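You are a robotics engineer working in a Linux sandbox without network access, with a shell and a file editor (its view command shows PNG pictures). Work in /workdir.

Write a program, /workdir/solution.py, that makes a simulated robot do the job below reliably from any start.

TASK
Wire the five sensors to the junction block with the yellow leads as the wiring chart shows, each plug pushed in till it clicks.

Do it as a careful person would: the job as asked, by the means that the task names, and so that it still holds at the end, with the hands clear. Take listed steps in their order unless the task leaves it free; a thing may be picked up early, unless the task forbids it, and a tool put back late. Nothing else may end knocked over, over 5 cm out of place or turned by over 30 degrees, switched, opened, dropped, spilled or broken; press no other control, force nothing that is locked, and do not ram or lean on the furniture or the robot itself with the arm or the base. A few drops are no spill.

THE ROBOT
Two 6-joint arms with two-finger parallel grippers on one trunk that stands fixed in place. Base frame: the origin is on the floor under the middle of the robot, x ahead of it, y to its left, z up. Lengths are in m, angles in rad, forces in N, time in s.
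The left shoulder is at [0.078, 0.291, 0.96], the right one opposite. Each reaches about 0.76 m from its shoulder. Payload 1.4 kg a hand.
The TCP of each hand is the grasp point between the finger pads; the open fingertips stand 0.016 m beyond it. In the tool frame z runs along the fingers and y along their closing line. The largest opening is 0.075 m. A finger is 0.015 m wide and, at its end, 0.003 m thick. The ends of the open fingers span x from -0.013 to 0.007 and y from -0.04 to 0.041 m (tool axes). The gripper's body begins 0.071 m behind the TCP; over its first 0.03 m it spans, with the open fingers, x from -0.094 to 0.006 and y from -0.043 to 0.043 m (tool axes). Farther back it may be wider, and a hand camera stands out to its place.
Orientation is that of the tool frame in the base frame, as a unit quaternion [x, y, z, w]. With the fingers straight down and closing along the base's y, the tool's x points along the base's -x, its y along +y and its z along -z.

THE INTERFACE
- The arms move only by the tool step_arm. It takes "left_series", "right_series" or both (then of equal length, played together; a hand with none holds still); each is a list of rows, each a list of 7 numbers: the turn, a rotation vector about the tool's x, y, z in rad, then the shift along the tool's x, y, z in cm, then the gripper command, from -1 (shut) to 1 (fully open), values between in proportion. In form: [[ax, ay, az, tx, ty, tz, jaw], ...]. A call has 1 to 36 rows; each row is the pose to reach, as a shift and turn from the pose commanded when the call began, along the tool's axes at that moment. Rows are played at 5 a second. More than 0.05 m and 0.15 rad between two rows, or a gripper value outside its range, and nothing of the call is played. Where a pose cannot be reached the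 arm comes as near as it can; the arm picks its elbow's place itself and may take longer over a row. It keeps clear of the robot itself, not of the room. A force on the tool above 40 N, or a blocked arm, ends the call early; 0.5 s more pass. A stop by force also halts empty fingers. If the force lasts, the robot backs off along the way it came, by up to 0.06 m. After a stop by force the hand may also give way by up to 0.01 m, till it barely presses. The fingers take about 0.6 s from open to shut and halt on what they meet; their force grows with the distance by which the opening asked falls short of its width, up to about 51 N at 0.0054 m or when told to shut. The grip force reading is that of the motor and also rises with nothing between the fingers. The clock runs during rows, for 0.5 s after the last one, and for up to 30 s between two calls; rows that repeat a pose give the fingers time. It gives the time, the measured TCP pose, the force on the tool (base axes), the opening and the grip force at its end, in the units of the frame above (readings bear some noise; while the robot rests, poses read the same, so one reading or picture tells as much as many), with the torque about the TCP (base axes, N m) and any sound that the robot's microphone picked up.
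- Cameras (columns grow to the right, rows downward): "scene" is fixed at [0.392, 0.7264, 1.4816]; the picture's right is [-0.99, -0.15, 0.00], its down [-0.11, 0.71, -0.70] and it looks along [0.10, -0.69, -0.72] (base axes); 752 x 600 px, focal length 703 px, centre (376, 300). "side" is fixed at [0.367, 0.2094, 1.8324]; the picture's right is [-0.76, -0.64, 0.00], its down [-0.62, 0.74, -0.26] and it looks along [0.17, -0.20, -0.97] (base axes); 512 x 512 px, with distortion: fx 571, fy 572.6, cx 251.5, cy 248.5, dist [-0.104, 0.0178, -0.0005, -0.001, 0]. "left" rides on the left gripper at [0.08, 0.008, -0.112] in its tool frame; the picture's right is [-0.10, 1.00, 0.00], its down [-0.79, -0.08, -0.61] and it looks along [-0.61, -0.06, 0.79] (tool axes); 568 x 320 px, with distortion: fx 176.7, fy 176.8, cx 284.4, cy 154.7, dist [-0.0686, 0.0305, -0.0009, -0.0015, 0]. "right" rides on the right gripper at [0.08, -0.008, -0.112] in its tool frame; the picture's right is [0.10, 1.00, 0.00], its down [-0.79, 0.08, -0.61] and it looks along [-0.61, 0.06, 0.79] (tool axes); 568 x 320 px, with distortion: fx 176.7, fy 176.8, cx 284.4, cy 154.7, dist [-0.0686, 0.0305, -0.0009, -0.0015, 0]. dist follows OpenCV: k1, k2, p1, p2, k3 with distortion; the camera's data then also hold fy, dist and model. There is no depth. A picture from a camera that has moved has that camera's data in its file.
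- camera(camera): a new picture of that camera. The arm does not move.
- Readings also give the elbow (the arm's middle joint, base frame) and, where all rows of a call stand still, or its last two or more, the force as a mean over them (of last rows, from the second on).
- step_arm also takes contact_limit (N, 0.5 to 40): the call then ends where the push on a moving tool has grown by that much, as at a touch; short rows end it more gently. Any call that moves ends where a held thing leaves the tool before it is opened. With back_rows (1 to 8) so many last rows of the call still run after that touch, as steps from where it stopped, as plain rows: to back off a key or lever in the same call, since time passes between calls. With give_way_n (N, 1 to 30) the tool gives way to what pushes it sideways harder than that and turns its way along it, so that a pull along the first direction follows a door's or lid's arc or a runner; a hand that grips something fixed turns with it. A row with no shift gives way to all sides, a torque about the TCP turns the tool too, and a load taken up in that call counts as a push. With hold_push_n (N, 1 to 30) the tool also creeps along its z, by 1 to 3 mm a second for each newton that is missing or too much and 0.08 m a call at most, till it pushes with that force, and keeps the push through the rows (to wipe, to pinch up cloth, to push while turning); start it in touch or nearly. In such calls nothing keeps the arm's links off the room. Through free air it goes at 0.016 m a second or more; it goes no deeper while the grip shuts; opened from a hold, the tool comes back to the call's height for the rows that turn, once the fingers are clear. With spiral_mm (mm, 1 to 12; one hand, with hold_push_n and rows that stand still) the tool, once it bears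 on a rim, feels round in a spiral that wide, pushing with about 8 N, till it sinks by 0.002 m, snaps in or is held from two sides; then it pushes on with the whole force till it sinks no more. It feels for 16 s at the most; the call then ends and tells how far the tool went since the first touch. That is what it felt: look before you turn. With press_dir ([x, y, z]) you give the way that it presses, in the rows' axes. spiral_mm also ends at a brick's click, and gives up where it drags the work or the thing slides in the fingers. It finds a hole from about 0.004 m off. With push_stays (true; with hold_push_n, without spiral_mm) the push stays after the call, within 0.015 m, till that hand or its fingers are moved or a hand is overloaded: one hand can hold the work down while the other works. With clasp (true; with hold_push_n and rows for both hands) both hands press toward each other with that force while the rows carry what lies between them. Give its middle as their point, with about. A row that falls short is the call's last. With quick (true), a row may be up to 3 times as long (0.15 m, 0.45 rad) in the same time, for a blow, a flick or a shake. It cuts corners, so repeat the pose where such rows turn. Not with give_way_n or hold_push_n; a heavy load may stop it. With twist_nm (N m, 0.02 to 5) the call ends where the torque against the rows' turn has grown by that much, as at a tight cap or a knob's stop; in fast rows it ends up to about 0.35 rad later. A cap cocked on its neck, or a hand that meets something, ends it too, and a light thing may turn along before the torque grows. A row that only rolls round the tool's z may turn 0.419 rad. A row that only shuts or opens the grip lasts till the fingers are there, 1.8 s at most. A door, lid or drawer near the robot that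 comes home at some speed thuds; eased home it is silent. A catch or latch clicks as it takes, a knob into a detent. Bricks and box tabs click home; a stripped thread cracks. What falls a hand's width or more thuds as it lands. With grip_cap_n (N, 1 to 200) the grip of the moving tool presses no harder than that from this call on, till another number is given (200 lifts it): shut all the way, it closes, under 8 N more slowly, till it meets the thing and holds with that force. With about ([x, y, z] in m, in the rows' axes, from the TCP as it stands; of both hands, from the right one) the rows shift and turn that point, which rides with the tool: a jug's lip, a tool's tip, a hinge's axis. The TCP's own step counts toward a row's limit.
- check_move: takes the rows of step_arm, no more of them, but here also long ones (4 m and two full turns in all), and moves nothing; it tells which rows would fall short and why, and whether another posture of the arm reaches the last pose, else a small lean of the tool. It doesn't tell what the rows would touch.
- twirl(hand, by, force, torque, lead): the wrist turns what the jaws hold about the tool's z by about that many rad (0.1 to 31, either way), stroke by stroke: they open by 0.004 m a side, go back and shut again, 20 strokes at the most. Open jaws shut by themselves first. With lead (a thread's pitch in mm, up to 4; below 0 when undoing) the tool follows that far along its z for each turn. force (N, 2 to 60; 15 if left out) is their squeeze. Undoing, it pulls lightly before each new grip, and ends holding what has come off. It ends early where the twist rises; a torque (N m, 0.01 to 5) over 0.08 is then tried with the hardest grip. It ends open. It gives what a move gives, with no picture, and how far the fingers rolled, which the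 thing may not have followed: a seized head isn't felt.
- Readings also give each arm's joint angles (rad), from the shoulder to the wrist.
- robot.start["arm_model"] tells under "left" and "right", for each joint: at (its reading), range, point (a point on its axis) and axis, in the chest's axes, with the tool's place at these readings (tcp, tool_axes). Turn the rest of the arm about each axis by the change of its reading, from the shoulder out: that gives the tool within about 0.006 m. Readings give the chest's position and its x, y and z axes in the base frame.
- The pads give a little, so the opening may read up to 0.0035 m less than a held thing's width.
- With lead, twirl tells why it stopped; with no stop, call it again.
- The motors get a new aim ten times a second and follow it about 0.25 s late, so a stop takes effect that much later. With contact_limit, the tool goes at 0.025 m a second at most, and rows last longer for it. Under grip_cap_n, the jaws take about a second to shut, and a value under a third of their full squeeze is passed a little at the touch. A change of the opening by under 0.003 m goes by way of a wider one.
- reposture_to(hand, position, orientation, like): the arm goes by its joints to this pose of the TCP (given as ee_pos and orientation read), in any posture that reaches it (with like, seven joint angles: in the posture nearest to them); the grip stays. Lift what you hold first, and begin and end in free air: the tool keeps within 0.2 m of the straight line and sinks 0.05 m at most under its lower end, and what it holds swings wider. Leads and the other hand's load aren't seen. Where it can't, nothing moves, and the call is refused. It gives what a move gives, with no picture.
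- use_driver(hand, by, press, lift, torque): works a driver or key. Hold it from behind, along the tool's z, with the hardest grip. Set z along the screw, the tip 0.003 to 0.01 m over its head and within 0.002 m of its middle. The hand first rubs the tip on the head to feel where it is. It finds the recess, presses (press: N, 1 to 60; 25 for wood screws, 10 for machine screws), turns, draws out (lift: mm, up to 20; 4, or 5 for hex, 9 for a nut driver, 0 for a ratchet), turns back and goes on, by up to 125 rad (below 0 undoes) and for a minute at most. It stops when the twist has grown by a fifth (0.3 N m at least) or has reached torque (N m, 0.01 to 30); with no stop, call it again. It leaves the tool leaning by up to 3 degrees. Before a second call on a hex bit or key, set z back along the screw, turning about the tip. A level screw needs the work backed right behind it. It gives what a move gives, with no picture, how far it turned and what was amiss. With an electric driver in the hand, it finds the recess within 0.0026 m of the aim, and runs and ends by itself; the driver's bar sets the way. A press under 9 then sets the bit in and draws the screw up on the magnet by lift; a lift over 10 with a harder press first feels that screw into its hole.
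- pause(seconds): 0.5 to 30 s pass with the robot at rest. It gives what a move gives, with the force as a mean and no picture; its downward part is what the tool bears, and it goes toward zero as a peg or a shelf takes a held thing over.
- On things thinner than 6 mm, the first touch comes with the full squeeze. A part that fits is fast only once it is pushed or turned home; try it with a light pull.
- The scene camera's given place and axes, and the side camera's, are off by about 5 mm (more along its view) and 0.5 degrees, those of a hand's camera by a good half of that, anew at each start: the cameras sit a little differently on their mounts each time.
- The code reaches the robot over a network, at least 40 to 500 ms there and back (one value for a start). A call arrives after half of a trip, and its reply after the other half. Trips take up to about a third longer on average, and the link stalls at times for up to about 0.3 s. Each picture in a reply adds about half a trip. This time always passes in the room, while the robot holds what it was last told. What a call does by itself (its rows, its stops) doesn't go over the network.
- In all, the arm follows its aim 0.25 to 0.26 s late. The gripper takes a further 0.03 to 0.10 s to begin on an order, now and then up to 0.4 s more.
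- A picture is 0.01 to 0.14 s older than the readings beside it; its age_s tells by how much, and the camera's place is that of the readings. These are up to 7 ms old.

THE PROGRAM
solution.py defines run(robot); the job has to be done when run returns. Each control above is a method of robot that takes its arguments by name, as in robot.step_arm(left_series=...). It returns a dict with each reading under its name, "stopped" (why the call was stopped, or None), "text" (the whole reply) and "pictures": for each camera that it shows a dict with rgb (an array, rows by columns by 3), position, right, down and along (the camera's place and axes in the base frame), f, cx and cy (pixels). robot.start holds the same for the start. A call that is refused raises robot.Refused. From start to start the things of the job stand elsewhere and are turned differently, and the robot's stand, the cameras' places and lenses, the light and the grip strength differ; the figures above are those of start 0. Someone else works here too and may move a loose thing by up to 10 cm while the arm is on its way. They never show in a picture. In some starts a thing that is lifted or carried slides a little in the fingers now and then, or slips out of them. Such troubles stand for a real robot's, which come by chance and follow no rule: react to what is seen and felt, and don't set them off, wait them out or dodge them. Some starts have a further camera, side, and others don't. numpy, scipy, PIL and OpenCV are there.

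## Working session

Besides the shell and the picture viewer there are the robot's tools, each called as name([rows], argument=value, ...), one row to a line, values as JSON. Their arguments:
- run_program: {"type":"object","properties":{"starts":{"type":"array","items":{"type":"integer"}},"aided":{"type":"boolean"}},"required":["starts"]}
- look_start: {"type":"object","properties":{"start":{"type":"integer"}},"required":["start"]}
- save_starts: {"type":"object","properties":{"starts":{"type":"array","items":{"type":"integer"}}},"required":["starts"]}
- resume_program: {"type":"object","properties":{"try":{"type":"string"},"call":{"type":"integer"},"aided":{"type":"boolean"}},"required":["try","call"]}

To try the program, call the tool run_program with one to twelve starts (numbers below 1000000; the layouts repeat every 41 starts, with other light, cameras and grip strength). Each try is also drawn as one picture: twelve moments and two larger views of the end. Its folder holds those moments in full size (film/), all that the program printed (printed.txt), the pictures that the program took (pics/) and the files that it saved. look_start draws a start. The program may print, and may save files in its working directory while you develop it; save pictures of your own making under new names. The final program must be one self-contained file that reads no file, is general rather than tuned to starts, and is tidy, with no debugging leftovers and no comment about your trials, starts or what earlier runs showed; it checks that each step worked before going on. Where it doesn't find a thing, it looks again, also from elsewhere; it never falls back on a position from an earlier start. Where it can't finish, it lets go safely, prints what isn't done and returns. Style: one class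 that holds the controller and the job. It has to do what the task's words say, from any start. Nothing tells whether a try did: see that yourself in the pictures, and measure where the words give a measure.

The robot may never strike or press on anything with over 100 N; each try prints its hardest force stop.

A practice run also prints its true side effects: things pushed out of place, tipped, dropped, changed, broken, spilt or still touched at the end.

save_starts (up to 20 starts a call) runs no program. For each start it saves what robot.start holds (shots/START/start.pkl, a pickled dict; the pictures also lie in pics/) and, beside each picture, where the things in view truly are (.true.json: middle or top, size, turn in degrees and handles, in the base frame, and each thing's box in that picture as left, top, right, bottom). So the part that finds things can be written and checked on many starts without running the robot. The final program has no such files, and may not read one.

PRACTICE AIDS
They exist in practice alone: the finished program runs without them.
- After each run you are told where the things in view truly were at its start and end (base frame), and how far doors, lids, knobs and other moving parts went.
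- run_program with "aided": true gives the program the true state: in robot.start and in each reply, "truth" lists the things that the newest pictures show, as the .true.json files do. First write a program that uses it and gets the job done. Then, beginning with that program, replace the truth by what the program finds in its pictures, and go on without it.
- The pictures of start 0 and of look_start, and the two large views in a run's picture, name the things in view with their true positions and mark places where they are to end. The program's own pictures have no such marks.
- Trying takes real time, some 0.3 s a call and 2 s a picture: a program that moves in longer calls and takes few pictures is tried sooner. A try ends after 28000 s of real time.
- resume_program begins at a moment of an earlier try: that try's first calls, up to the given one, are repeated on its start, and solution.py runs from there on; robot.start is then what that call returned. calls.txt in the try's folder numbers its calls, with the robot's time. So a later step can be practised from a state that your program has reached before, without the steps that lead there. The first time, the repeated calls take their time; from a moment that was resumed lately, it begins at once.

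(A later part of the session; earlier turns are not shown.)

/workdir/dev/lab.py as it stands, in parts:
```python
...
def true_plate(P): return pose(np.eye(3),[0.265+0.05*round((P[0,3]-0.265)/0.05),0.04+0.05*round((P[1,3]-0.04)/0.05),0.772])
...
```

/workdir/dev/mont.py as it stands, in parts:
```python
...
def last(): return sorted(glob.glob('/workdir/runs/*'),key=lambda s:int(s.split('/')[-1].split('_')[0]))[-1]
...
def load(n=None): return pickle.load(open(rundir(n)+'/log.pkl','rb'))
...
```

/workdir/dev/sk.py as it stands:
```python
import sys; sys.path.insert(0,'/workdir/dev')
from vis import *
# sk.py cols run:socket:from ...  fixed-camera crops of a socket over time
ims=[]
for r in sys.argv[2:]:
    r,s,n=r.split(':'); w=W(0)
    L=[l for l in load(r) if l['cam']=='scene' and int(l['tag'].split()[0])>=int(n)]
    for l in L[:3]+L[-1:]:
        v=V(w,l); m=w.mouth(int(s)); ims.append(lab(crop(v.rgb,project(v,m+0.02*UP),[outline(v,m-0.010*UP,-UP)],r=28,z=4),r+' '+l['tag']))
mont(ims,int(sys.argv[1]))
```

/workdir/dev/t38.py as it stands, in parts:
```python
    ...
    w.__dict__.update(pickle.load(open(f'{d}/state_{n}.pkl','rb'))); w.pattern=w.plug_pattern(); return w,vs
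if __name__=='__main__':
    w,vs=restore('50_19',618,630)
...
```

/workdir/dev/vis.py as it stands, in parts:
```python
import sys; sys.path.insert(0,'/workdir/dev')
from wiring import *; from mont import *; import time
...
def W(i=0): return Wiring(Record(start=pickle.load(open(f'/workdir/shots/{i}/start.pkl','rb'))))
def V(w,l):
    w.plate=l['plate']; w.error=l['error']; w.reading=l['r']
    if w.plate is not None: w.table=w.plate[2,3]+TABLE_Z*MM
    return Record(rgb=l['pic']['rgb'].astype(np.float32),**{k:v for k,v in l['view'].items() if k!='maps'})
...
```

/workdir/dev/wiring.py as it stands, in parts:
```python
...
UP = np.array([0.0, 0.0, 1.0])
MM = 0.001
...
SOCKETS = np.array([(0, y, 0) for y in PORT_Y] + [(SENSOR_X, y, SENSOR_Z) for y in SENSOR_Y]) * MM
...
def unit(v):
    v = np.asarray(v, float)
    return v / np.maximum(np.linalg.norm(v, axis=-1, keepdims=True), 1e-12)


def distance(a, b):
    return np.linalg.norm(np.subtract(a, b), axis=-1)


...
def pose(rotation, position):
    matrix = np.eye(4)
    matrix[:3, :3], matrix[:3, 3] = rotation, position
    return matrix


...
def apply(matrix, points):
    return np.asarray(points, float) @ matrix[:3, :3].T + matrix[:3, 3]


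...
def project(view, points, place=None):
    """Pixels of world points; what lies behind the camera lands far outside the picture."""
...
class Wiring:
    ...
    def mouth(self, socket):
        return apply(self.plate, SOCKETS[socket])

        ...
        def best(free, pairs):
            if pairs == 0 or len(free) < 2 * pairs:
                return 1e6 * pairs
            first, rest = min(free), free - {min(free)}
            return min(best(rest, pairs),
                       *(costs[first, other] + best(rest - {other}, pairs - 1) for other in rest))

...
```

```bash
cd /workdir; cat src/40_plug.py src/45_held.py; sed -n 1,60p src/30_plate.py
```

```text
    # ------------------------------------------------------ seeing plugs and leads

    def camera_in_hand(self, view):
        return view.mount @ nudge(self.error[view.name][MOUNT])

    def finger_mask(self, view):
        """1 where a view is free of its hand's fingers."""
        mask = np.ones(view.rgb.shape[:2], np.float32)
        if view.name in HANDS:
            for side in (1, -1):
                finger = project(view, (FINGER + [0, view.opening / 2, 0]) * [1, side, 1],
                                 self.camera_in_hand(view))
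                cv2.fillConvexPoly(mask, cv2.convexHull(np.round(finger).astype(np.int32)), 0)
                mask[int(finger[3, 1]):, 160:-160] = 0
        return mask

    def lead_maps(self, view):
        """How black, metallic and cable-yellow each pixel is against the wood, and if it counts."""
        if not hasattr(view, "maps"):
            rgb = view.rgb + 4
            r, g, b = np.moveaxis(rgb, 2, 0)
            wooden = (r > 1.15 * b) & (r < 2.3 * b) & (g < 0.97 * r) & (g > 0.65 * r) & (r > 60)
            wood = np.median(rgb[wooden], 0) if wooden.sum() > 500 else COLOURS["wood"]
            r, g, b = np.moveaxis(np.log(rgb / wood), 2, 0)
            cable = ramp(g - b, 0.1, 0.35) * ramp(g - r, 0, 0.07) * ramp(g, -1.6, -1.1)
            black = ramp(np.exp(g), 0.7, 0.3) * (1 - cable) * ramp(b - r, -0.15, 0.15)
            metal = ramp(b - r, 0.04, 0.25) * (1 - 0.6 * black)
            maps = np.dstack([black, metal, cable, np.ones_like(g)]).astype(np.float32)
            view.maps = blur(maps * self.finger_mask(view)[..., None], 0.5)
        return view.maps

    @staticmethod
    def plug_pattern():
        """Points in and around a plug: along, across, pixels further out; each map's weight."""
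        rows = []
        for begin, end, radius, look in PLUG:
            count, weights = round((end - begin) / 2.2), np.r_[np.eye(3)[look], -0.5]
            covered = 0.3 * np.eye(4)[CABLE] * (radius > 5)
            for along, side in itertools.product(
                    begin + (np.arange(count) + 0.5) * (end - begin) / count, (1, -1)):
                for share, out in ((0.75, 1.3), (0.25, 2.5)) if radius > 5 else ((0.35, 1.5),):
                    rows.append([along * MM, side * share * radius * MM, 0, *weights + covered])
                    rows.append([along * MM, side * radius * MM, side * out, *-weights])
        rows += [[along * MM, across * MM, 0, -0.5, -1, 0, 0.5]
                 for along in (-1.2, -3) for across in (-1, 0, 1)]
        rows = np.array(rows)
        return rows[:, :3].T, rows[:, 3:] / (0.5 * len(rows))

    def plug_score(self, view, tips, ways):
        """How well plugs with these tips, pointing these ways, match a view: 1 at best."""
        (along, across, out), weights = self.pattern
        rays = tips - view.pose[:3, 3]
        across = across + out * (rays @ view.pose[:3, 2:3]) / view.K[0, 0]
        points = (tips[:, None] - along[:, None] * ways[:, None]
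                  + across[..., None] * unit(np.cross(ways, rays))[:, None])
        return (sample(self.lead_maps(view), project(view, points)) * weights).sum((1, 2))

    @staticmethod
    def climb(score, spread, draws=1500):
        """The offsets within about this spread that maximise a score, and that score."""
        random = np.random.default_rng(0)
        tries = np.vstack([np.zeros(len(spread)), random.uniform(-1, 1, (draws, len(spread)))])
        for width in (0.15, 0.07, 0.03, 0.012, 0):
            values = score(tries * spread)
            best = tries[np.argsort(-values)[:8]]
            tries = np.vstack([best, np.repeat(best, 20, 0)
                               + width * random.normal(size=(160, len(spread)))])
        return best[0] * spread, values.max()

    def fit_plug(self, view, waist, way, reach, swing, draws=1500):
        """The lying plug that a view shows near this one."""
        def plugs(offsets):
            return waist + offsets * [1, 1, 0], turn(offsets * UP) @ way

        def score(offsets):
            waists, ways = plugs(offsets)
            return self.plug_score(view, waists + WAIST * ways, ways)

        offsets, match = self.climb(score, [reach, reach, swing], draws)
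        waist, way = plugs(offsets)
        return Record(waist=waist, way=way, match=match)

    def fit_cable(self, view, waist, way, reach, swing, draws=1500):
        """The stretch of lying cable that a view shows near this one."""
        cable = self.lead_maps(view)[..., CABLE].copy()
        along = np.arange(-0.02, 0.021, 0.004)[:, None]

        def stretches(offsets):
            return waist + offsets[..., :1] * np.cross(UP, way), turn(offsets[..., 1:] * UP) @ way

        def score(offsets):
            waists, ways = stretches(offsets)
            middle, left, right = (
                sample(cable, project(view, (waists + out * np.cross(UP, ways))[:, None]
                                      + along * ways[:, None])) for out in (0, 0.005, -0.005))
            return (middle - (left + right) / 2).mean(1) - 6 * np.abs(offsets[:, 0])

        offsets, match = self.climb(score, [2.5 * reach, min(swing, 0.5)], draws)
        waist, way = stretches(offsets)
        return Record(waist=waist, way=way, match=match)

    def find_plugs(self, view):
        """All that looks like a plug lying on the table or the plate."""
        cell = 0.002
        grid = np.stack(np.meshgrid(np.arange(-0.14, 0.42, cell), np.arange(-0.56, 0.58, cell),
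                                    [TABLE_Z * MM + PLUG_RADIUS], indexing="ij"), -1)[:, :, 0]
        flat = sample(self.lead_maps(view), project(view, apply(self.plate, grid)))
        black = flat[..., BLACK]
        spots = blur(black - cv2.morphologyEx(black, cv2.MORPH_OPEN, np.ones((17, 17))), 2)
        near_cable = cv2.dilate(blur(flat[..., CABLE], 1), np.ones((41, 41))) > 0.15
        peaks = (spots == cv2.dilate(spots, np.ones((5, 5)))) & (spots > 0.25) & near_cable
        eye, plugs = self.on_plate(view.pose[:3, 3]), []
        for place in grid[peaks][np.argsort(-spots[peaks])]:
            ray = place + np.arange(0, 0.08, 0.003)[:, None] * (eye - place) / (eye - place)[2]
            if gap(ray, self.obstacles()).min() > 0.001 and len(plugs) < 40:
                ray = apply(self.plate, ray)
                waist = ray[2 if self.ground(ray[2]) > self.table else 0]
                plugs.append(self.fit_plug(view, waist, self.plate[:3, 1], 0.007, np.pi, 700))
        return plugs

    def trace(self, view, plugs):
        """Follow the yellow line from each plug's tail.

        Gives the cost of the best lead-long line between each two plugs, and each plug's own line.
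        """
        step, bends = 0.008, np.linspace(-0.45, 0.45, 11)
        _, _, cable, valid = np.moveaxis(self.lead_maps(view), 2, 0)
        cable = cable - cv2.morphologyEx(cable, cv2.MORPH_OPEN, np.ones((15, 15)))
        toll = valid - cable + 0.35 * (1 - valid)
        tails = np.array([plug.waist - (TAIL - WAIST) * plug.way for plug in plugs])[:, :2]
        headings = np.array([np.arctan2(plug.way[1], plug.way[0]) for plug in plugs])
        costs, lines = np.full((len(plugs),) * 2, float(LEAD / step)), []
        for index, tail in enumerate(tails):
            paths, heading, cost = tail[None, None], headings[[index]] + np.pi, np.zeros(1)
            for count in range(1, round(LEAD / step) + 3):
                heading = (heading[:, None] + bends).ravel()
                cost = (cost[:, None] + 4 * bends ** 2).ravel()
                at = (np.repeat(paths[:, -1], len(bends), 0)
                      + step * np.c_[np.cos(heading), np.sin(heading)])
                points = np.c_[at, np.full(len(at), self.table + 0.002 + 0.004 / count)]
                cost = cost + sample(toll, project(view, points[None]), 0.35)[0]
                order = np.argsort(cost)
                cells = np.round(np.c_[at / 0.002, heading / 0.2][order]) @ [1, 2e3, 4e6]
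                keep = order[np.sort(np.unique(cells, return_index=True)[1])[:400]]
                at, heading, cost = at[keep], heading[keep], cost[keep]
                paths = np.hstack([paths[keep // len(bends)], at[:, None]])
                arrival = (cost[:, None] + ((at[:, None] - tails) ** 2).sum(2) / 0.005 ** 2
                           + 4 * (1 - np.cos(heading[:, None] - headings))
                           + ((count * step - LEAD) / 0.008) ** 2)
                costs[index] = np.minimum(costs[index], arrival.min(0))
                if count == 28:
                    lines.append(Record(cost=cost[0], points=np.c_[
                        paths[0], np.full(count + 1, self.table + CABLE_RADIUS)]))
        return np.minimum(costs, costs.T), lines

    @staticmethod
    def plug_edges():
        """Points on a plug's edges: along, facing, across, normal ahead and across, three weights.

        The weights count a step from black to lighter, a step of any kind and a step to yellow.
        """
        rows = [(along, radius * np.cos(angle), radius * np.sin(angle), ahead, 0, *weights)
                for along, radius, angles, ahead, weights in (
                    (0.3, 0.5, (-1.6, 1.6), 1, (0, 5, 0)),
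                    (10, 6.3, (-1, -0.8, -0.6, 0.6, 0.8, 1), 1, (0, 3, 0)),
                    (19, 5.8, np.linspace(-0.8, 0.8, 7), 1, (10, 0, 0)),
                    (50.8, 1.9, (-0.4, 0, 0.4), -1, (0, 0, 3))) for angle in angles]
        rows += [(along, 0, side * radius, -taper, side, *weights) for side in (1, -1)
                 for along, radius, taper, weights in (
                     *((s, 6.3, 0, (0, 2, 0)) for s in range(11, 19, 2)),
                     *((s, 5.8, 0, (3, 0, 0)) for s in range(20, 28, 2)),
                     *((41 + s, 5 - 0.55 * s, 0.4, (3, 0, 0)) for s in range(3)),
                     *((45 + s, 3.2 - 0.12 * s, 0.1, (2, 0, 0)) for s in (0, 2, 4)))]
        return np.array(rows).T * np.array([MM] * 5 + [0.005] * 3)[:, None]

    def held_score(self, view, tips, ways):
        """How well the edges of plugs, given in the tool's frame, match a hand's view."""
        along, facing, across, ahead, outward, *weights = self.plug_edges()[:, :, None]
        eye = self.camera_in_hand(view)
        tips, ways = tips[:, None], ways[:, None]
        rays = unit(tips - along * ways - eye[:3, 3])
        sides = unit(np.cross(ways, rays))
        points = tips - along * ways + facing * np.cross(ways, sides) + across * sides
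        normals = 1.1 * (ahead * np.cross(rays, sides) + outward * sides)
        rgb = view.rgb / np.percentile(view.rgb[..., 1], 75)
        image = np.dstack([np.tanh(rgb), np.log(rgb + 0.1) @ [1, 1, -1]]).astype(np.float32)
        step = (sample(image, project(view, points + normals, eye))
                - sample(image, project(view, points - normals, eye)))
        steps = step[..., :3].mean(2), np.abs(step[..., :3]).mean(2), step[..., 3]
        return sum(kind @ weight[:, 0] for kind, weight in zip(steps, weights))

    def surface(self, view, point, normal):
        """A surface of the plate in the frame of a tool that bears on it; None if unseen."""
        found = self.register(view, np.diag([0.003] * 3 + [0.012] * 3) ** 2)
        if not found:
            return None
        frame = self.camera_in_hand(view) @ np.linalg.inv(view.pose @ nudge(found[0]))
        return Record(point=apply(frame, point), normal=frame[:3, :3] @ normal)

    def see_held(self, views, held, wall=None):
        """How the plug lies in the fingers, by views of it.

        Its distance from the camera follows from a wall that it touched, else from the pinch.
        """
        def plugs(offsets):
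            ways = turn(offsets[:, 3:] * [0, 1, 0]) @ held.way
            tips = held.pinch + ways * (np.linalg.norm(held.tip - held.pinch) + offsets[:, 2:3])
            if wall:
                clear = np.minimum(*((tips - along * ways - wall.point) @ wall.normal
                                     for along in (PIN, 0.024)))
                tips = tips + np.outer(PLUG_RADIUS - clear, wall.normal)
            return tips + offsets[:, :3] * [1, 1, 0], ways

        def score(offsets):
            misfit = (np.log1p((offsets[:, 1:] / [0.003, 0.003, 0.1]) ** 2).sum(1)
                      + (offsets[:, 0] / 0.0004) ** 2)
            return (np.mean([self.held_score(view, *plugs(offsets)) for view in views], 0)
                    - 0.01 * misfit)

        offsets, match = self.climb(score, [0.0006, 0.0025, 0.007, 0.4], 4000)
        (tip,), (way,) = plugs(offsets[None])
        return Record(pinch=tip + way * (way @ (held.pinch - tip)), tip=tip, way=way, match=match)

    # -------------------------------------------------- cameras and the mounting plate

    def view_of(self, name, picture):
        rotation = np.column_stack([picture["right"], picture["down"], picture["along"]])
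        view = Record(name=name, rgb=np.asarray(picture["rgb"], np.float32), fixed=False,
                      pose=pose(Rotation.from_matrix(rotation).as_matrix(), picture["position"]),
                      K=np.array([[picture["f"], 0, picture["cx"]],
                                  [0, picture.get("fy", picture["f"]), picture["cy"]], [0, 0, 1]]),
                      dist=np.array(picture.get("dist", np.zeros(5)), float))
        if name in HANDS:
            view.q, view.opening = self.joints(name), self.reading[name + "_opening"]
            view.mount = np.linalg.inv(self.read_pose(name)) @ view.pose
            view.pose = self.eye(view)
        view.pose = self.cameras.get(name, view.pose)
        return view

    def eye(self, view, error=None):
        """Where a hand's camera truly was."""
        error = self.error[view.name] if error is None else error
        return self.tool(view.name, view.q, error) @ view.mount @ nudge(error[MOUNT])

    def look(self, name, fix=True):
        """A new picture; a hand's picture also corrects that arm's calibration."""
        view = self.view_of(name, self.robot.camera(camera=name)["pictures"][name])
        if name in HANDS and fix:
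            self.fix_hand(view)
        return view

    def plate_edges(self):
        """Points on the plate's colour edges: place, outward normal, both colours, weight."""
        rows = []

        def edge(a, b, z, normal, inner, outer, weight, count):
            for t in (np.arange(count) + 0.5) / count:
                x, y = np.add(a, np.subtract(b, a) * t)
                rows.append([x * MM, y * MM, z * MM, *normal, 0, inner, outer, weight])

        for y, s in itertools.product(PORT_Y, (1, -1)):
            edge((-33.4, y + 12.3 * s), (-16.8, y + 12.3 * s), 0, (0, s), WHITE, YELLOW, 1, 5)
            edge((-34.35, y + 6 * s), (-34.35, y + 11.5 * s), 0, (-1, 0), WHITE, YELLOW, 1, 2)
            edge((-15.75, y + 6 * s), (-15.75, y + 11.5 * s), 0, (1, 0), WHITE, YELLOW, 1, 3)
        for stripe, y in enumerate(SENSOR_Y):
            edge((-34.85, y - 21), (-34.85, y + 21), SENSOR_Z, (-1, 0), WHITE, DARK, 0.7, 8)
            edge((-20.25, y - 21), (-20.25, y + 21), SENSOR_Z, (1, 0), WHITE, stripe, 1, 8)
            edge((-12.2, y - 21), (-12.2, y + 21), SENSOR_Z, (1, 0), stripe, DARK, 1, 8)
            for s in (1, -1):
                side = y + 23.35 * s
                edge((-18.8, side), (-13.7, side), SENSOR_Z, (0, s), stripe, DARK, 1, 3)
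                edge((-33.4, side), (-21.8, side), SENSOR_Z, (0, s), WHITE, DARK, 0.7, 3)
        edge((20.2, -105), (20.2, 105), -1, (1, 0), YELLOW, STEEL, 0.7, 30)
        edge((-54.5, -330), (-54.5, 340), TABLE_Z + 4, (-1, 0), STEEL, WOOD, 0.2, 40)
        rows = np.array(rows)
        return Record(points=rows[:, :3], normals=rows[:, 3:6], inner=rows[:, 6].astype(int),
                      outer=rows[:, 7].astype(int), weight=rows[:, 8])

    def plate_patches(self):
        """Points inside the plate's coloured areas, and their colours."""
        rows = []
        for y, s in itertools.product(PORT_Y, (1, -1)):
```

```bash
cd /workdir; cat dev/vis.py; cat > dev/t40.py <<'E'
import sys,glob; sys.path.insert(0,'/workdir/dev')
from vis import *
def patch(w,v,s):
    m=w.mouth(s); side=unit(np.cross(UP,m-v.pose[:3,3]))
    P=m+np.arange(-10,56,0.5)[:,None,None]*MM*UP+np.arange(-12,12.1,0.5)[None,:,None]*MM*side
    rgb=v.rgb/np.percentile(v.rgb,75,axis=(0,1)).astype(np.float32)
    return cv2.remap(rgb,*np.moveaxis(project(v,P).astype(np.float32),2,0),cv2.INTER_CUBIC)
def rise(a,b):
    # rows 20+2*h
    lo,hi=20+2*6,20+2*38; t=a[lo:hi,10:-10]; best=[]
    for dz in range(-6,15):
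        best.append(min(np.minimum(np.linalg.norm(b[lo+dz:hi+dz,10+dx:a.shape[1]-10+dx]-t,axis=2),0.3).mean() for dx in range(-2,3)))
    return (np.argmin(best)-6)/2,min(best)
if __name__=='__main__':
  for r in sys.argv[1:]:
    w=W(0); L=[l for l in load(r) if l['cam']=='scene']; ref={}; out={}
    for l in L:
        v=V(w,l)
        for s in l['seated']:
            p=patch(w,v,s)
            if s not in ref: ref[s]=p; out[s]=['@'+l['tag'].split()[0]]
            else: d,e=rise(ref[s],p); out[s].append('%g'%d+('?' if e>0.12 else ''))
    print(r,[l['tag'].split()[0] for l in L if l['seated']])
    for s in out: print('  ',s,' '.join(out[s]))
E
python dev/t40.py 50_13 50_15 50_10 50_14 50_86 50_12 50_16 50_2
```

```text
import sys; sys.path.insert(0,'/workdir/dev')
from wiring import *; from mont import *; import time
np.set_printoptions(precision=4,suppress=True,linewidth=170)
def W(i=0): return Wiring(Record(start=pickle.load(open(f'/workdir/shots/{i}/start.pkl','rb'))))
def V(w,l):
    w.plate=l['plate']; w.error=l['error']; w.reading=l['r']
    if w.plate is not None: w.table=w.plate[2,3]+TABLE_Z*MM
    return Record(rgb=l['pic']['rgb'].astype(np.float32),**{k:v for k,v in l['view'].items() if k!='maps'})
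def outline(v,tip,way):
    b=unit(np.cross(way,tip-v.pose[:3,3])); P=[]
    for a,e,r,_ in PLUG: P+=[(a,r),(e,r)]
    P=np.array(P+[(a,-r) for a,r in P[::-1]])*MM
    return project(v,tip-P[:,:1]*way+P[:,1:]*b)
def crop(img,c,polys=(),r=45,z=4,pts=()):
    x0,y0=int(c[0])-r,int(c[1])-r
    im=cv2.warpAffine(np.clip(img,0,255).astype(np.uint8),np.array([[z,0,-x0*z],[0,z,-y0*z]],float),(2*r*z,2*r*z),flags=cv2.INTER_CUBIC)
    for k,p in enumerate(polys): cv2.polylines(im,[np.round((p-[x0,y0])*z*16).astype(np.int32)],True,[(255,0,255),(0,255,255),(0,255,0)][k%3],1,cv2.LINE_AA,4)
    for p in pts: cv2.circle(im,tuple(np.round((p-[x0,y0])*z).astype(int).tolist()),2,(255,0,0),-1)
    return im
50_13 ['81', '128', '133', '138', '153', '168', '212', '272', '323', '345', '405', '465', '497', '561', '595', '647', '680', '740', '800', '867']
   4 @81 0 0 0 0 0 0 0 0 0 0 0 -0.5 0 0.5? 0 0 0 -0.5 0
   8 @128 0 0 0 0 0 0 0 -1.5? -0.5 -0.5 -2 -1.5 -2.5? -2 0 -0.5? -0.5 0
   0 @272 -0.5 -0.5 0 0 0 -0.5 -0.5 -0.5 -0.5 -0.5 0.5 0.5
   7 @323 0 0 0 0 0 0 0 0 0 0 0
   3 @405 0.5 0.5 -1? -0.5? -0.5? -1? -0.5? -0.5? -0.5?
   6 @465 0 0 0 0 0 0 -0.5 -0.5
   2 @561 0 0 0 -1? 0 0.5
   9 @647 0 4.5? 5.5? 7?
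   1 @800 -0.5
   5 @867
50_15 ['279', '330', '382', '433', '500', '563', '583', '588', '623', '626', '630', '639', '652', '661', '678', '746', '778', '833', '896', '914', '972', '1028', '1059', '1094', '1215', '1244', '1291', '1345', '1366', '1426']
   0 @279 0 0 0 0 0 0 0 -0.5 -0.5 -0.5 0 -3? 0.5 0.5? -0.5 0.5 1.5 0.5 0.5 0.5 0.5 0.5 0.5 0.5 0.5 0.5 7? 7? 7?
   7 @330 0 0 0 0 0 0 0 0 0 0 0 0 0 0 0 0 0 0 0 0 0 0 -0.5 0 0 0 0 0
   4 @382 -1.5? 0? 0? 0? 0? 5? 7? 4? 7? -0.5? -1? -1? -1? -1? -0.5? -0.5? -1? -1? -0.5? -0.5? -1? -1? -0.5? -1.5? -1.5? -1.5?
   8 @433 0 0.5 0.5 0.5 0.5 0.5 1 2 0.5 2 2.5 0.5 3.5 2.5 3 3 2.5 2.5 2.5 2.5 1.5? 1.5? 1? 1? 1? 1?
   3 @500 0.5 1 1.5 0? 0? 0.5? 0.5? 6.5? 2.5? 2.5? 0.5 0.5 1.5 3.5? 3.5 3.5 4? 4? 4? 2? 2? 2.5? 4? 4? 4?
   6 @563 0 0 0 0 0 0 0 -0.5 -0.5 0 0 0 0.5 0 0 0 0 0 0 0 0 0 0 0
   2 @896 0 -1? -1? -1? -1? -1? -1? -0.5? -0.5? -0.5? -1?
   9 @1291 0 0 0
   1 @1345 0 0
   5 @1426
50_10 ['91', '142', '210', '266', '288', '362', '425', '473', '530', '564', '608', '628', '651', '681', '719', '755', '784', '862', '928', '997', '1042', '1114']
   0 @91 0 0 0 0 0 0 0 0 0 0? 0 0 0 0 0 0 0 4.5? -1? -1? -1?
   7 @142 0 0 0 0 0 0 0 0 0 0 0 0 0 0 0 0 0 0 0 0
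   4 @210 0 0 0 0 0 0 0.5 -1 -1 -1 -1 -1 -0.5 -0.5 -0.5 -0.5 -0.5 -0.5 -0.5
   8 @266 0 0 0 0 0 0 0? 0 0 0 0 0.5 0 0 0.5 0.5 0 0
   3 @362 0 0 0.5? -1? -2.5? -2? -2? -2? -2? -1.5? -1.5? -2.5? -2.5? -2? -3? -2?
   6 @425 0 0 0 0 0 0 0 0 0 0 0 0 0 0 0?
   2 @530 0 0? 0? 0? 0? 0? 0? 0? 0? 0? -1.5? -1? 0?
   9 @862 0 0 0 0
   1 @997 0 0?
   5 @1114
50_14 ['74', '117', '161', '220', '246', '259', '272', '275', '356', '399', '454', '489', '550', '598', '616', '625', '666', '691', '697', '727', '767', '828', '878', '926']
   0 @74 0? 0? 0? 0.5? 0? 0? 0? 0? 0? 0? 0? 0.5? 0.5? 0.5? 0.5? 0.5? 0.5? 0.5? 0.5? 0.5? 0? 0? 0?
   7 @117 0 0.5? 0.5? 0? 0? 0? 0? 0.5? 0? 0? 1 1 1 1 1 1 1 1 1 0.5 0.5 0.5
   3 @161 -0.5 0 0 -3? 0.5? 0? 0? 0? 0? 0? 0? 0.5? 0? 0? 0? 0? 0? -0.5? -1.5? 0.5? 0.5?
   6 @220 0 -0.5 0 0 -0.5 -1.5 -1.5 -1.5 -1.5 -1.5 -1.5 -1.5 -1.5 -1.5 -1.5 -1.5 -1.5 -1.5 -1.5 -1.5?
   4 @356 0.5 1.5 1.5? -1? 2? 2? 5? 1.5? 2? 2? 1.5? 1.5? 2? 1.5? 1.5?
   8 @454 0 0 0.5 0 0 -3? 0 0 -0.5 0 0 -0.5 -0.5
   2 @550 0 0 0 1.5? 1? 1? 1.5? 1.5? 1? -3? -3?
   9 @598 0 0 1? -0.5 0.5 -1.5? 1 1 1 1
   1 @828 0.5 0.5
   5 @926
50_86 ['272', '295', '343', '408', '460', '496', '547', '610', '667', '721', '753', '798', '803', '865', '923']
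   4 @272 0 0 0 -0.5 -1 0 0 0 0 0 0 0 0 0
   8 @343 0.5 0 0 0 0 0 0.5 0 0 0 0.5 0.5
   0 @408 0 0 1 1 1.5 1 1.5 1.5 1 -0.5 -0.5
   7 @460 0 0 0.5 0.5 0.5 0.5 0.5 0.5 0.5 0.5
   3 @547 0 0.5 0.5 0.5 0.5 0.5 0.5? 0.5?
   6 @610 -0.5 -0.5 -0.5 -0.5 -0.5 -0.5 -0.5
   2 @667 0 0 0 0 0.5? 0.5?
   9 @721 0 0 0 0 0
   1 @865 0
   5 @923
50_12 ['94', '148', '180', '243', '291', '356', '419', '486', '540', '598', '651', '704']
   4 @94 0 0 -0.5 -0.5 2? 2? 2.5? 2.5? 0.5? 1? 1?
   8 @148 0 0 0 0 0 0 -0.5 -0.5 0 -0.5
   0 @243 1 0 0.5 0.5 0.5 0.5 0 0.5
   7 @291 1 2.5 2.5 2.5 2 2.5 2.5
   3 @356 0 0.5? 0.5? 0.5? 0.5? 0.5?
   6 @419 0 -0.5 0 -0.5 -0.5
   2 @486 0 0 0.5 0
   9 @598 0 0
   1 @651 1
   5 @704
50_16 ['74', '121', '171', '235', '297', '357', '365', '373', '403', '470', '490', '549', '586', '645', '665', '702', '720', '760', '801', '985', '1032']
   0 @74 -2? -1.5? -2? -2? -2? -1.5? -2? -2? -1.5? -2? -2? -2? -2? -2? -1.5? -2? -2? -2? -2? -2?
   7 @121 0 -0.5 -0.5 -0.5 -0.5 -0.5 -0.5 -0.5 -0.5 -0.5 -0.5 -0.5 0 0 -0.5 -0.5 -0.5 -0.5 -0.5
   3 @171 -0.5 0 0 0 0 0 0 -0.5 -0.5? -0.5 -0.5 -0.5 -0.5? -0.5 0? 0 0 0?
   6 @235 0 -0.5 -0.5 -0.5 0 -1 -1 -1 -1 -1 -1 -1 -1 -1 -1.5 -1 -2
   4 @297 0 0 0 0 0 0 0 0 -0.5 -0.5 -0.5 -0.5 -0.5 -0.5 -0.5 -0.5
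   8 @357 0 0 0 0 0 0 0 0 0 0 0 0 0 0 0
   2 @470 0 -1 -1 -1 -1 -1 -1 -1 -1 -1 -1
   9 @549 0 0 0 0 0 0 0 0 0
   1 @645 0 0 0 0 -0.5 -2 -2
   5 @1032
50_2 ['73', '116', '186', '244', '278', '349', '414', '482', '505', '565', '613', '669']
   4 @73 -0.5 0 -0.5 -0.5 0 0 0 0 0 0 0
   8 @116 0 0 0 0 0 0 0 -0.5 0 -0.5
   0 @186 0 0 0? 0.5? 0? 0? 0? 2.5? 0.5?
   7 @244 0 0 0 0 0 0 0 0
   3 @349 0 0.5 0.5 0.5 0.5 0.5
   6 @414 -0.5 -0.5 -0.5 0.5 0.5
   2 @482 0 0 0? 2?
   9 @565 0 0
   1 @613 0
   5 @669
```

```bash
cd /workdir; for s in 13 15 10 12 14 86 16 2; do echo == $s $(grep -c CLEAR runs/050_start$s/out.txt) $(grep -E 'SHED|force on|blocked' runs/050_start$s/out.txt | awk '{print $1}' | tr -d '[' | tr '\n' ' '); done; cat dev/lg.sh; dev/lg.sh 50_10 245 266 'pick fit|look' 150; dev/lg.sh 50_15 875 896 'pick fit|look' 150;  dev/lg.sh 50_13 680 740 'pick fit|look' 150
```

```text
== 13 12 594 715
== 15 12 622 625 629 638 651
== 10 14 607 627
== 12 6
== 14 13 245 258 271 274 665 726
== 86 8
== 16 13
== 2 6
#!/bin/bash
# lg.sh run_start from to
r=$(printf "%03d_start%s" ${1%_*} ${1#*_})
awk -v a=$2 -v b=$3 '{n=substr($1,2)+0; if(n>=a&&n<=b){$2="";print}}' /workdir/runs/$r/out.txt | grep -vE "${4:-CHECKPOINT}" | cut -c1-${5:-140}
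[245  over est [ 8.6 -0.1 48.1] 22 0.2 tilt 0
[245  again est [ 9.1 -0.1 47.8] 23 0.29 tilt 1
[257  touch est [ 8.6 -0.1 48.1] 22 0.2 tilt 0
[258  press 4 [-0.9 -1.2 -2.4] [2.6 1.6 2.2]
[259  press 9 [-1.6 -1.3 -6.1] [-0.6 0.8 5.3]
[260  press 15 [ -2.9 -2. -10. ] [0.9 0.7 9.1]
[261  >> step_arm heard: snap
[261  press 16 [ -2.8 -1.9 -12.6] [-4.2 0.3 15.4]
[265  CHECKPOINT None
[878  over est [15.2 -0.2 44.4] 25 0.25 tilt 0
[878  again est [15.9 -0.2 44.6] 26 0.3 tilt 1
[884  touch est [15.2 -0.2 44.4] 25 0.25 tilt 1
[885  press 4 [-0.9 -0.2 -4.5] [-2.6 2.7 3.3]
[886  press 9 [-3. -1.5 -7.2] [ 2.7 -2.6 7.8]
[887  press 15 [-4.4 -1.8 -9.1] [ 1.6 -0.6 14.5]
[888  press 16 [ -3.3 0.1 -10.8] [-3.9 2.6 15.7]
[889  press 16 [ -4.5 -1.5 -11.1] [ 1.1 -1. 15.7]
[890  press 17 [ -3.1 -0.1 -12.1] [-2.5 2.6 17.5]
[891  >> step_arm heard: snap
[891  press 17 [ -3.9 -0.3 -12.5] [ 0.7 -1.7 16.9]
[895  CHECKPOINT None
[681  survey 2 sure 1s
[681  PLUG 1 [ 0.1043 -0.1651 -0.0255] [-0.3551 -0.9348 0. ] ('right', (0.0), 0.12, (0.13))
[688  high [-0.8 -0.5 2.6] [-0. 0.4 0. ]
[691  landed [-0.8 -0.7 2.1] [-0.2 0.2 -0. ] [1.9 0.4 5.3]
[692  gentle 0.0129 [-1.2 -0.7 1.9] [-0.4 0.3 -0. ]
[693  shut 0.0122 52.6 [-1.6 -0.7 1.8] [-0.4 0.4 -0. ]
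[694  lifted est [31.7 0. 14.7] 83 0 tilt 90
[695  seen est [35.3 -0.1 15.9] 82 0.19 tilt 89
[695  pivot plan (1, 0, 0.38)
[695  CLEAR 1.5
[715  >> step_arm stopped in row 14 (right hand): the arm was blocked; the commanded pose is now the measured one
[717  pivot 0.8 [] 2.7
[719  flat est [12.3 -0.1 45.2] 22 0 tilt 12
[721  ASIDE [ 0.11 -0.22 -0.0255] 0.0121
[721  CLEAR 1.0
[739  CHECKPOINT None
```

```bash
cd /workdir; for s in 13 15 10 14; do echo == $s; grep -E -B1 'SHED|force on|blocked' runs/050_start$s/out.txt | grep -v '^--' | cut -c1-130; done; python dev/sk.py 4 50_10:8:266 50_15:2:896 50_12:7:291 50_15:8:583; echo
```

```text
== 13
[580 960s] CLEAR 0.6
[594 972s] SHED -1.2 [ 0.0987 -0.1418  0.2049] [-5.  -3.9 -5. ] [0.15, -0.36, 0.06]
[711 1123s] look right True [64. 97.] [ 1.  -5.   1.2] [-0.2 -0.  -0.2]
[715 1129s]    >> step_arm stopped in row 14 (right hand): the arm was blocked; the commanded pose is now the measured one
== 15
[611 870s] CLEAR 1.2
[622 879s] SHED -1.2 [0.0578 0.0098 0.1447] [  5.5 -12.5  -6.8] [0.1, -0.06, 0.1]
[625 880s] SHED 1.2 [0.0564 0.0094 0.1433] [  4.6 -10.1  -4.6] [0.04, -0.01, 0.03]
[629 882s] SHED -1.2 [0.0592 0.0094 0.1308] [-6.6  2.7 -4.2] [-0.13, -0.07, 0.03]
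[638 888s] SHED 1.2 [0.0836 0.0355 0.0775] [-1.7 -7.3 -1.2] [-0.13, 0.17, -0.02]
[651 899s] SHED -1.2 [ 0.0268 -0.0658  0.09  ] [ 4.3  1.8 -4.7] [0.17, -0.03, -0.06]
== 10
[598 978s] CLEAR 0.0
[607 986s] SHED -1.2 [ 0.0397 -0.3215  0.1594] [ 3.4  6.4 -4.8] [-0.02, -0.11, -0.15]
[627 1004s] SHED 1.2 [ 0.0942 -0.1862  0.2212] [10.1 -2.6  1.7] [0.1, -0.01, 0.04]
== 14
[231 395s] CLEAR 1.0
[245 409s] SHED -1.2 [0.172  0.1958 0.2241] [-8.5  4.  -5.7] [-0.11, -0.4, -0.08]
[258 421s] SHED 1.2 [0.1378 0.0446 0.1911] [-11.4  -1.   -2.7] [0.02, -0.2, 0.02]
[271 434s] SHED -1.2 [0.1589 0.2484 0.2152] [-7.6  6.6 -2.3] [-0.17, -0.28, -0.02]
[274 436s] SHED 1.2 [0.159  0.2502 0.1869] [ 9.3 -6.   0.5] [0.09, 0.12, -0.01]
[655 993s] CLEAR 1.6
[665 1002s] SHED -1.2 [ 0.0598 -0.31    0.1655] [ 4.8  6.5 -5.9] [-0.04, -0.18, -0.07]
[718 1106s] CLEAR 1.2
[726 1112s] SHED -1.2 [ 0.0852 -0.2849  0.1477] [-5.4  1.6 -5.7] [-0.04, -0.1, -0.1]
```

View /workdir/tmp/m.png

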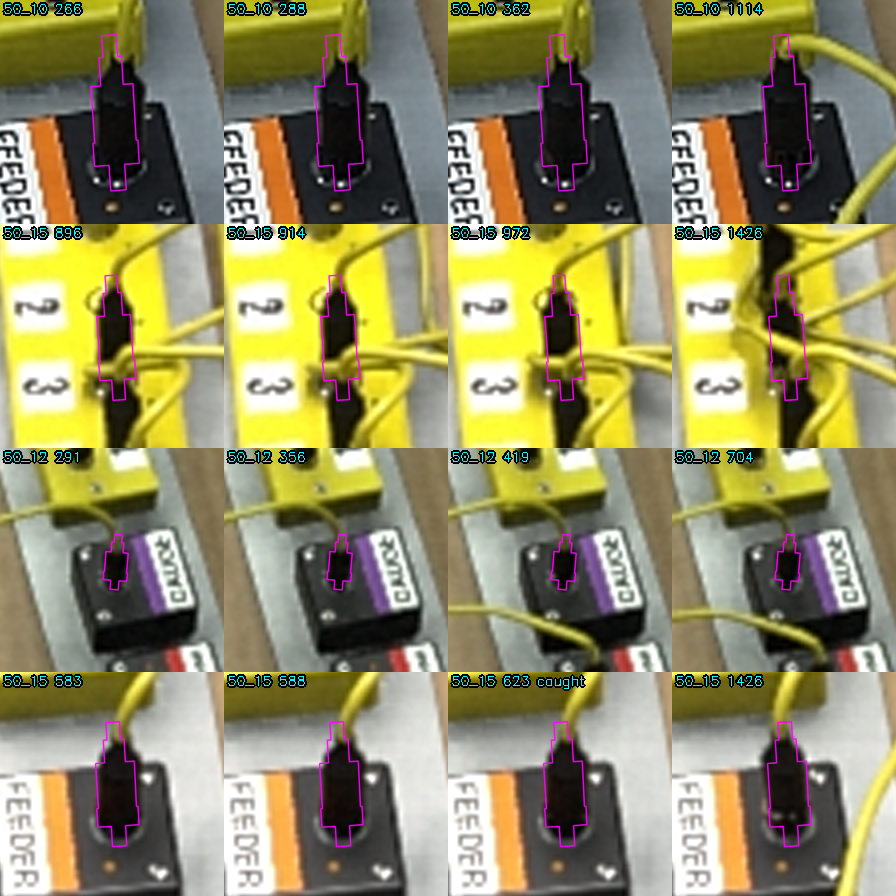

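```bash
cd /workdir; cat > dev/t41.py <<'E'
# when do seated plugs rise (aided runs)?
import sys,glob,re; sys.path.insert(0,'/workdir/dev')
from vis import *; from lab import true_plate
for run in sys.argv[1:]:
  for d in sorted(glob.glob('/workdir/runs/%03d_start*'%int(run))):
    L=pickle.load(open(d+'/log.pkl','rb')); P=np.linalg.inv(true_plate(L[-1]['plate'])); last={}; ev=[]
    O=[(int(l[1:].split()[0]),l.split()[2] if '>>' not in l else ('blocked' if 'blocked' in l else 'force' if 'force on' in l else 'left' if 'left the' in l else l.split()[-1])) for l in open(d+'/out.txt') if re.search(r'^\[.*( [A-Z]{4,} |blocked|force on|left the tool|heard)',l) and 'CHECKP' not in l and 'survey' not in l]
    for l in L:
        n=int(l['tag'].split()[0])
        for t in l['truth'] or []:
            if t['name']!='sensor plug': continue
            c=apply(P,t['centre']); e=distance(SOCKETS+0.0135*UP,c); s=int(e.argmin())
            if e[s]<0.01 and s in l['seated']:
                z=1000*(c[2]-SOCKETS[s,2])-13.5; z0,n0=last.get(s,(0,n-6))
                if abs(z-z0)>1.2: ev.append(f'   s{s} {z0:.1f}->{z:.1f} [{n0},{n}] '+' '.join(w for k,w in O if n0-3<=k<=n))
                last[s]=(z if abs(z-z0)>1.2 else z0,n)
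    print(d.split('/')[-1],len(L[-1]['seated'])); print('\n'.join(ev)) if ev else 0
E
python dev/t41.py 37 36 34; grep -h ' cable ' runs/050_start*/out.txt | awk '{print $4}' | tr '\n' ' '; grep -h ASIDE runs/050_start*/out.txt | awk '{print $NF}' | tr '\n' ' '
```

```text
037_start0 10
   s1 0.0->1.5 [487,493] snap SHIFT
037_start11 10
037_start13 7
   s9 0.0->1.5 [452,468] thud
037_start14 8
   s4 0.0->1.5 [256,259] 
   s8 0.0->1.5 [265,268] 
   s8 1.5->3.5 [268,270] 
   s4 1.5->-0.5 [273,368] ASIDE pop FAINT UNSEATED SHIFT FAINT UNSEATED PLUG snap
   s8 3.5->0.5 [273,444] ASIDE pop FAINT UNSEATED SHIFT FAINT UNSEATED PLUG snap PLUG PLUG snap PLUG
037_start18 10
037_start19 9
037_start3 10
037_start4 9
   s7 0.0->1.5 [867,874] PLUG
037_start5 10
037_start6 10
   s7 0.0->1.5 [568,582] 
037_start7 10
037_start9 10
036_start101 0
036_start19 0
036_start4 0
036_start45 0
036_start60 0
036_start86 0
034_start15 0
034_start19 0
034_start4 0
034_start45 0
034_start56 0
034_start60 0
0.0036 0.004 0.0038 0.0038 0.0028 0.0038 0.0038 0.0122 0.0074 0.0078 0.0118 0.0121 0.0123 0.012 0.0077 0.0125 0.008 0.0083 0.008 0.0099 0.0129 0.0117 0.008 0.0122 0.0068 0.012 0.0082 0.008 0.0067 0.0 0.007 0.0083 0.008 0.0125 0.007 0.0122 
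```

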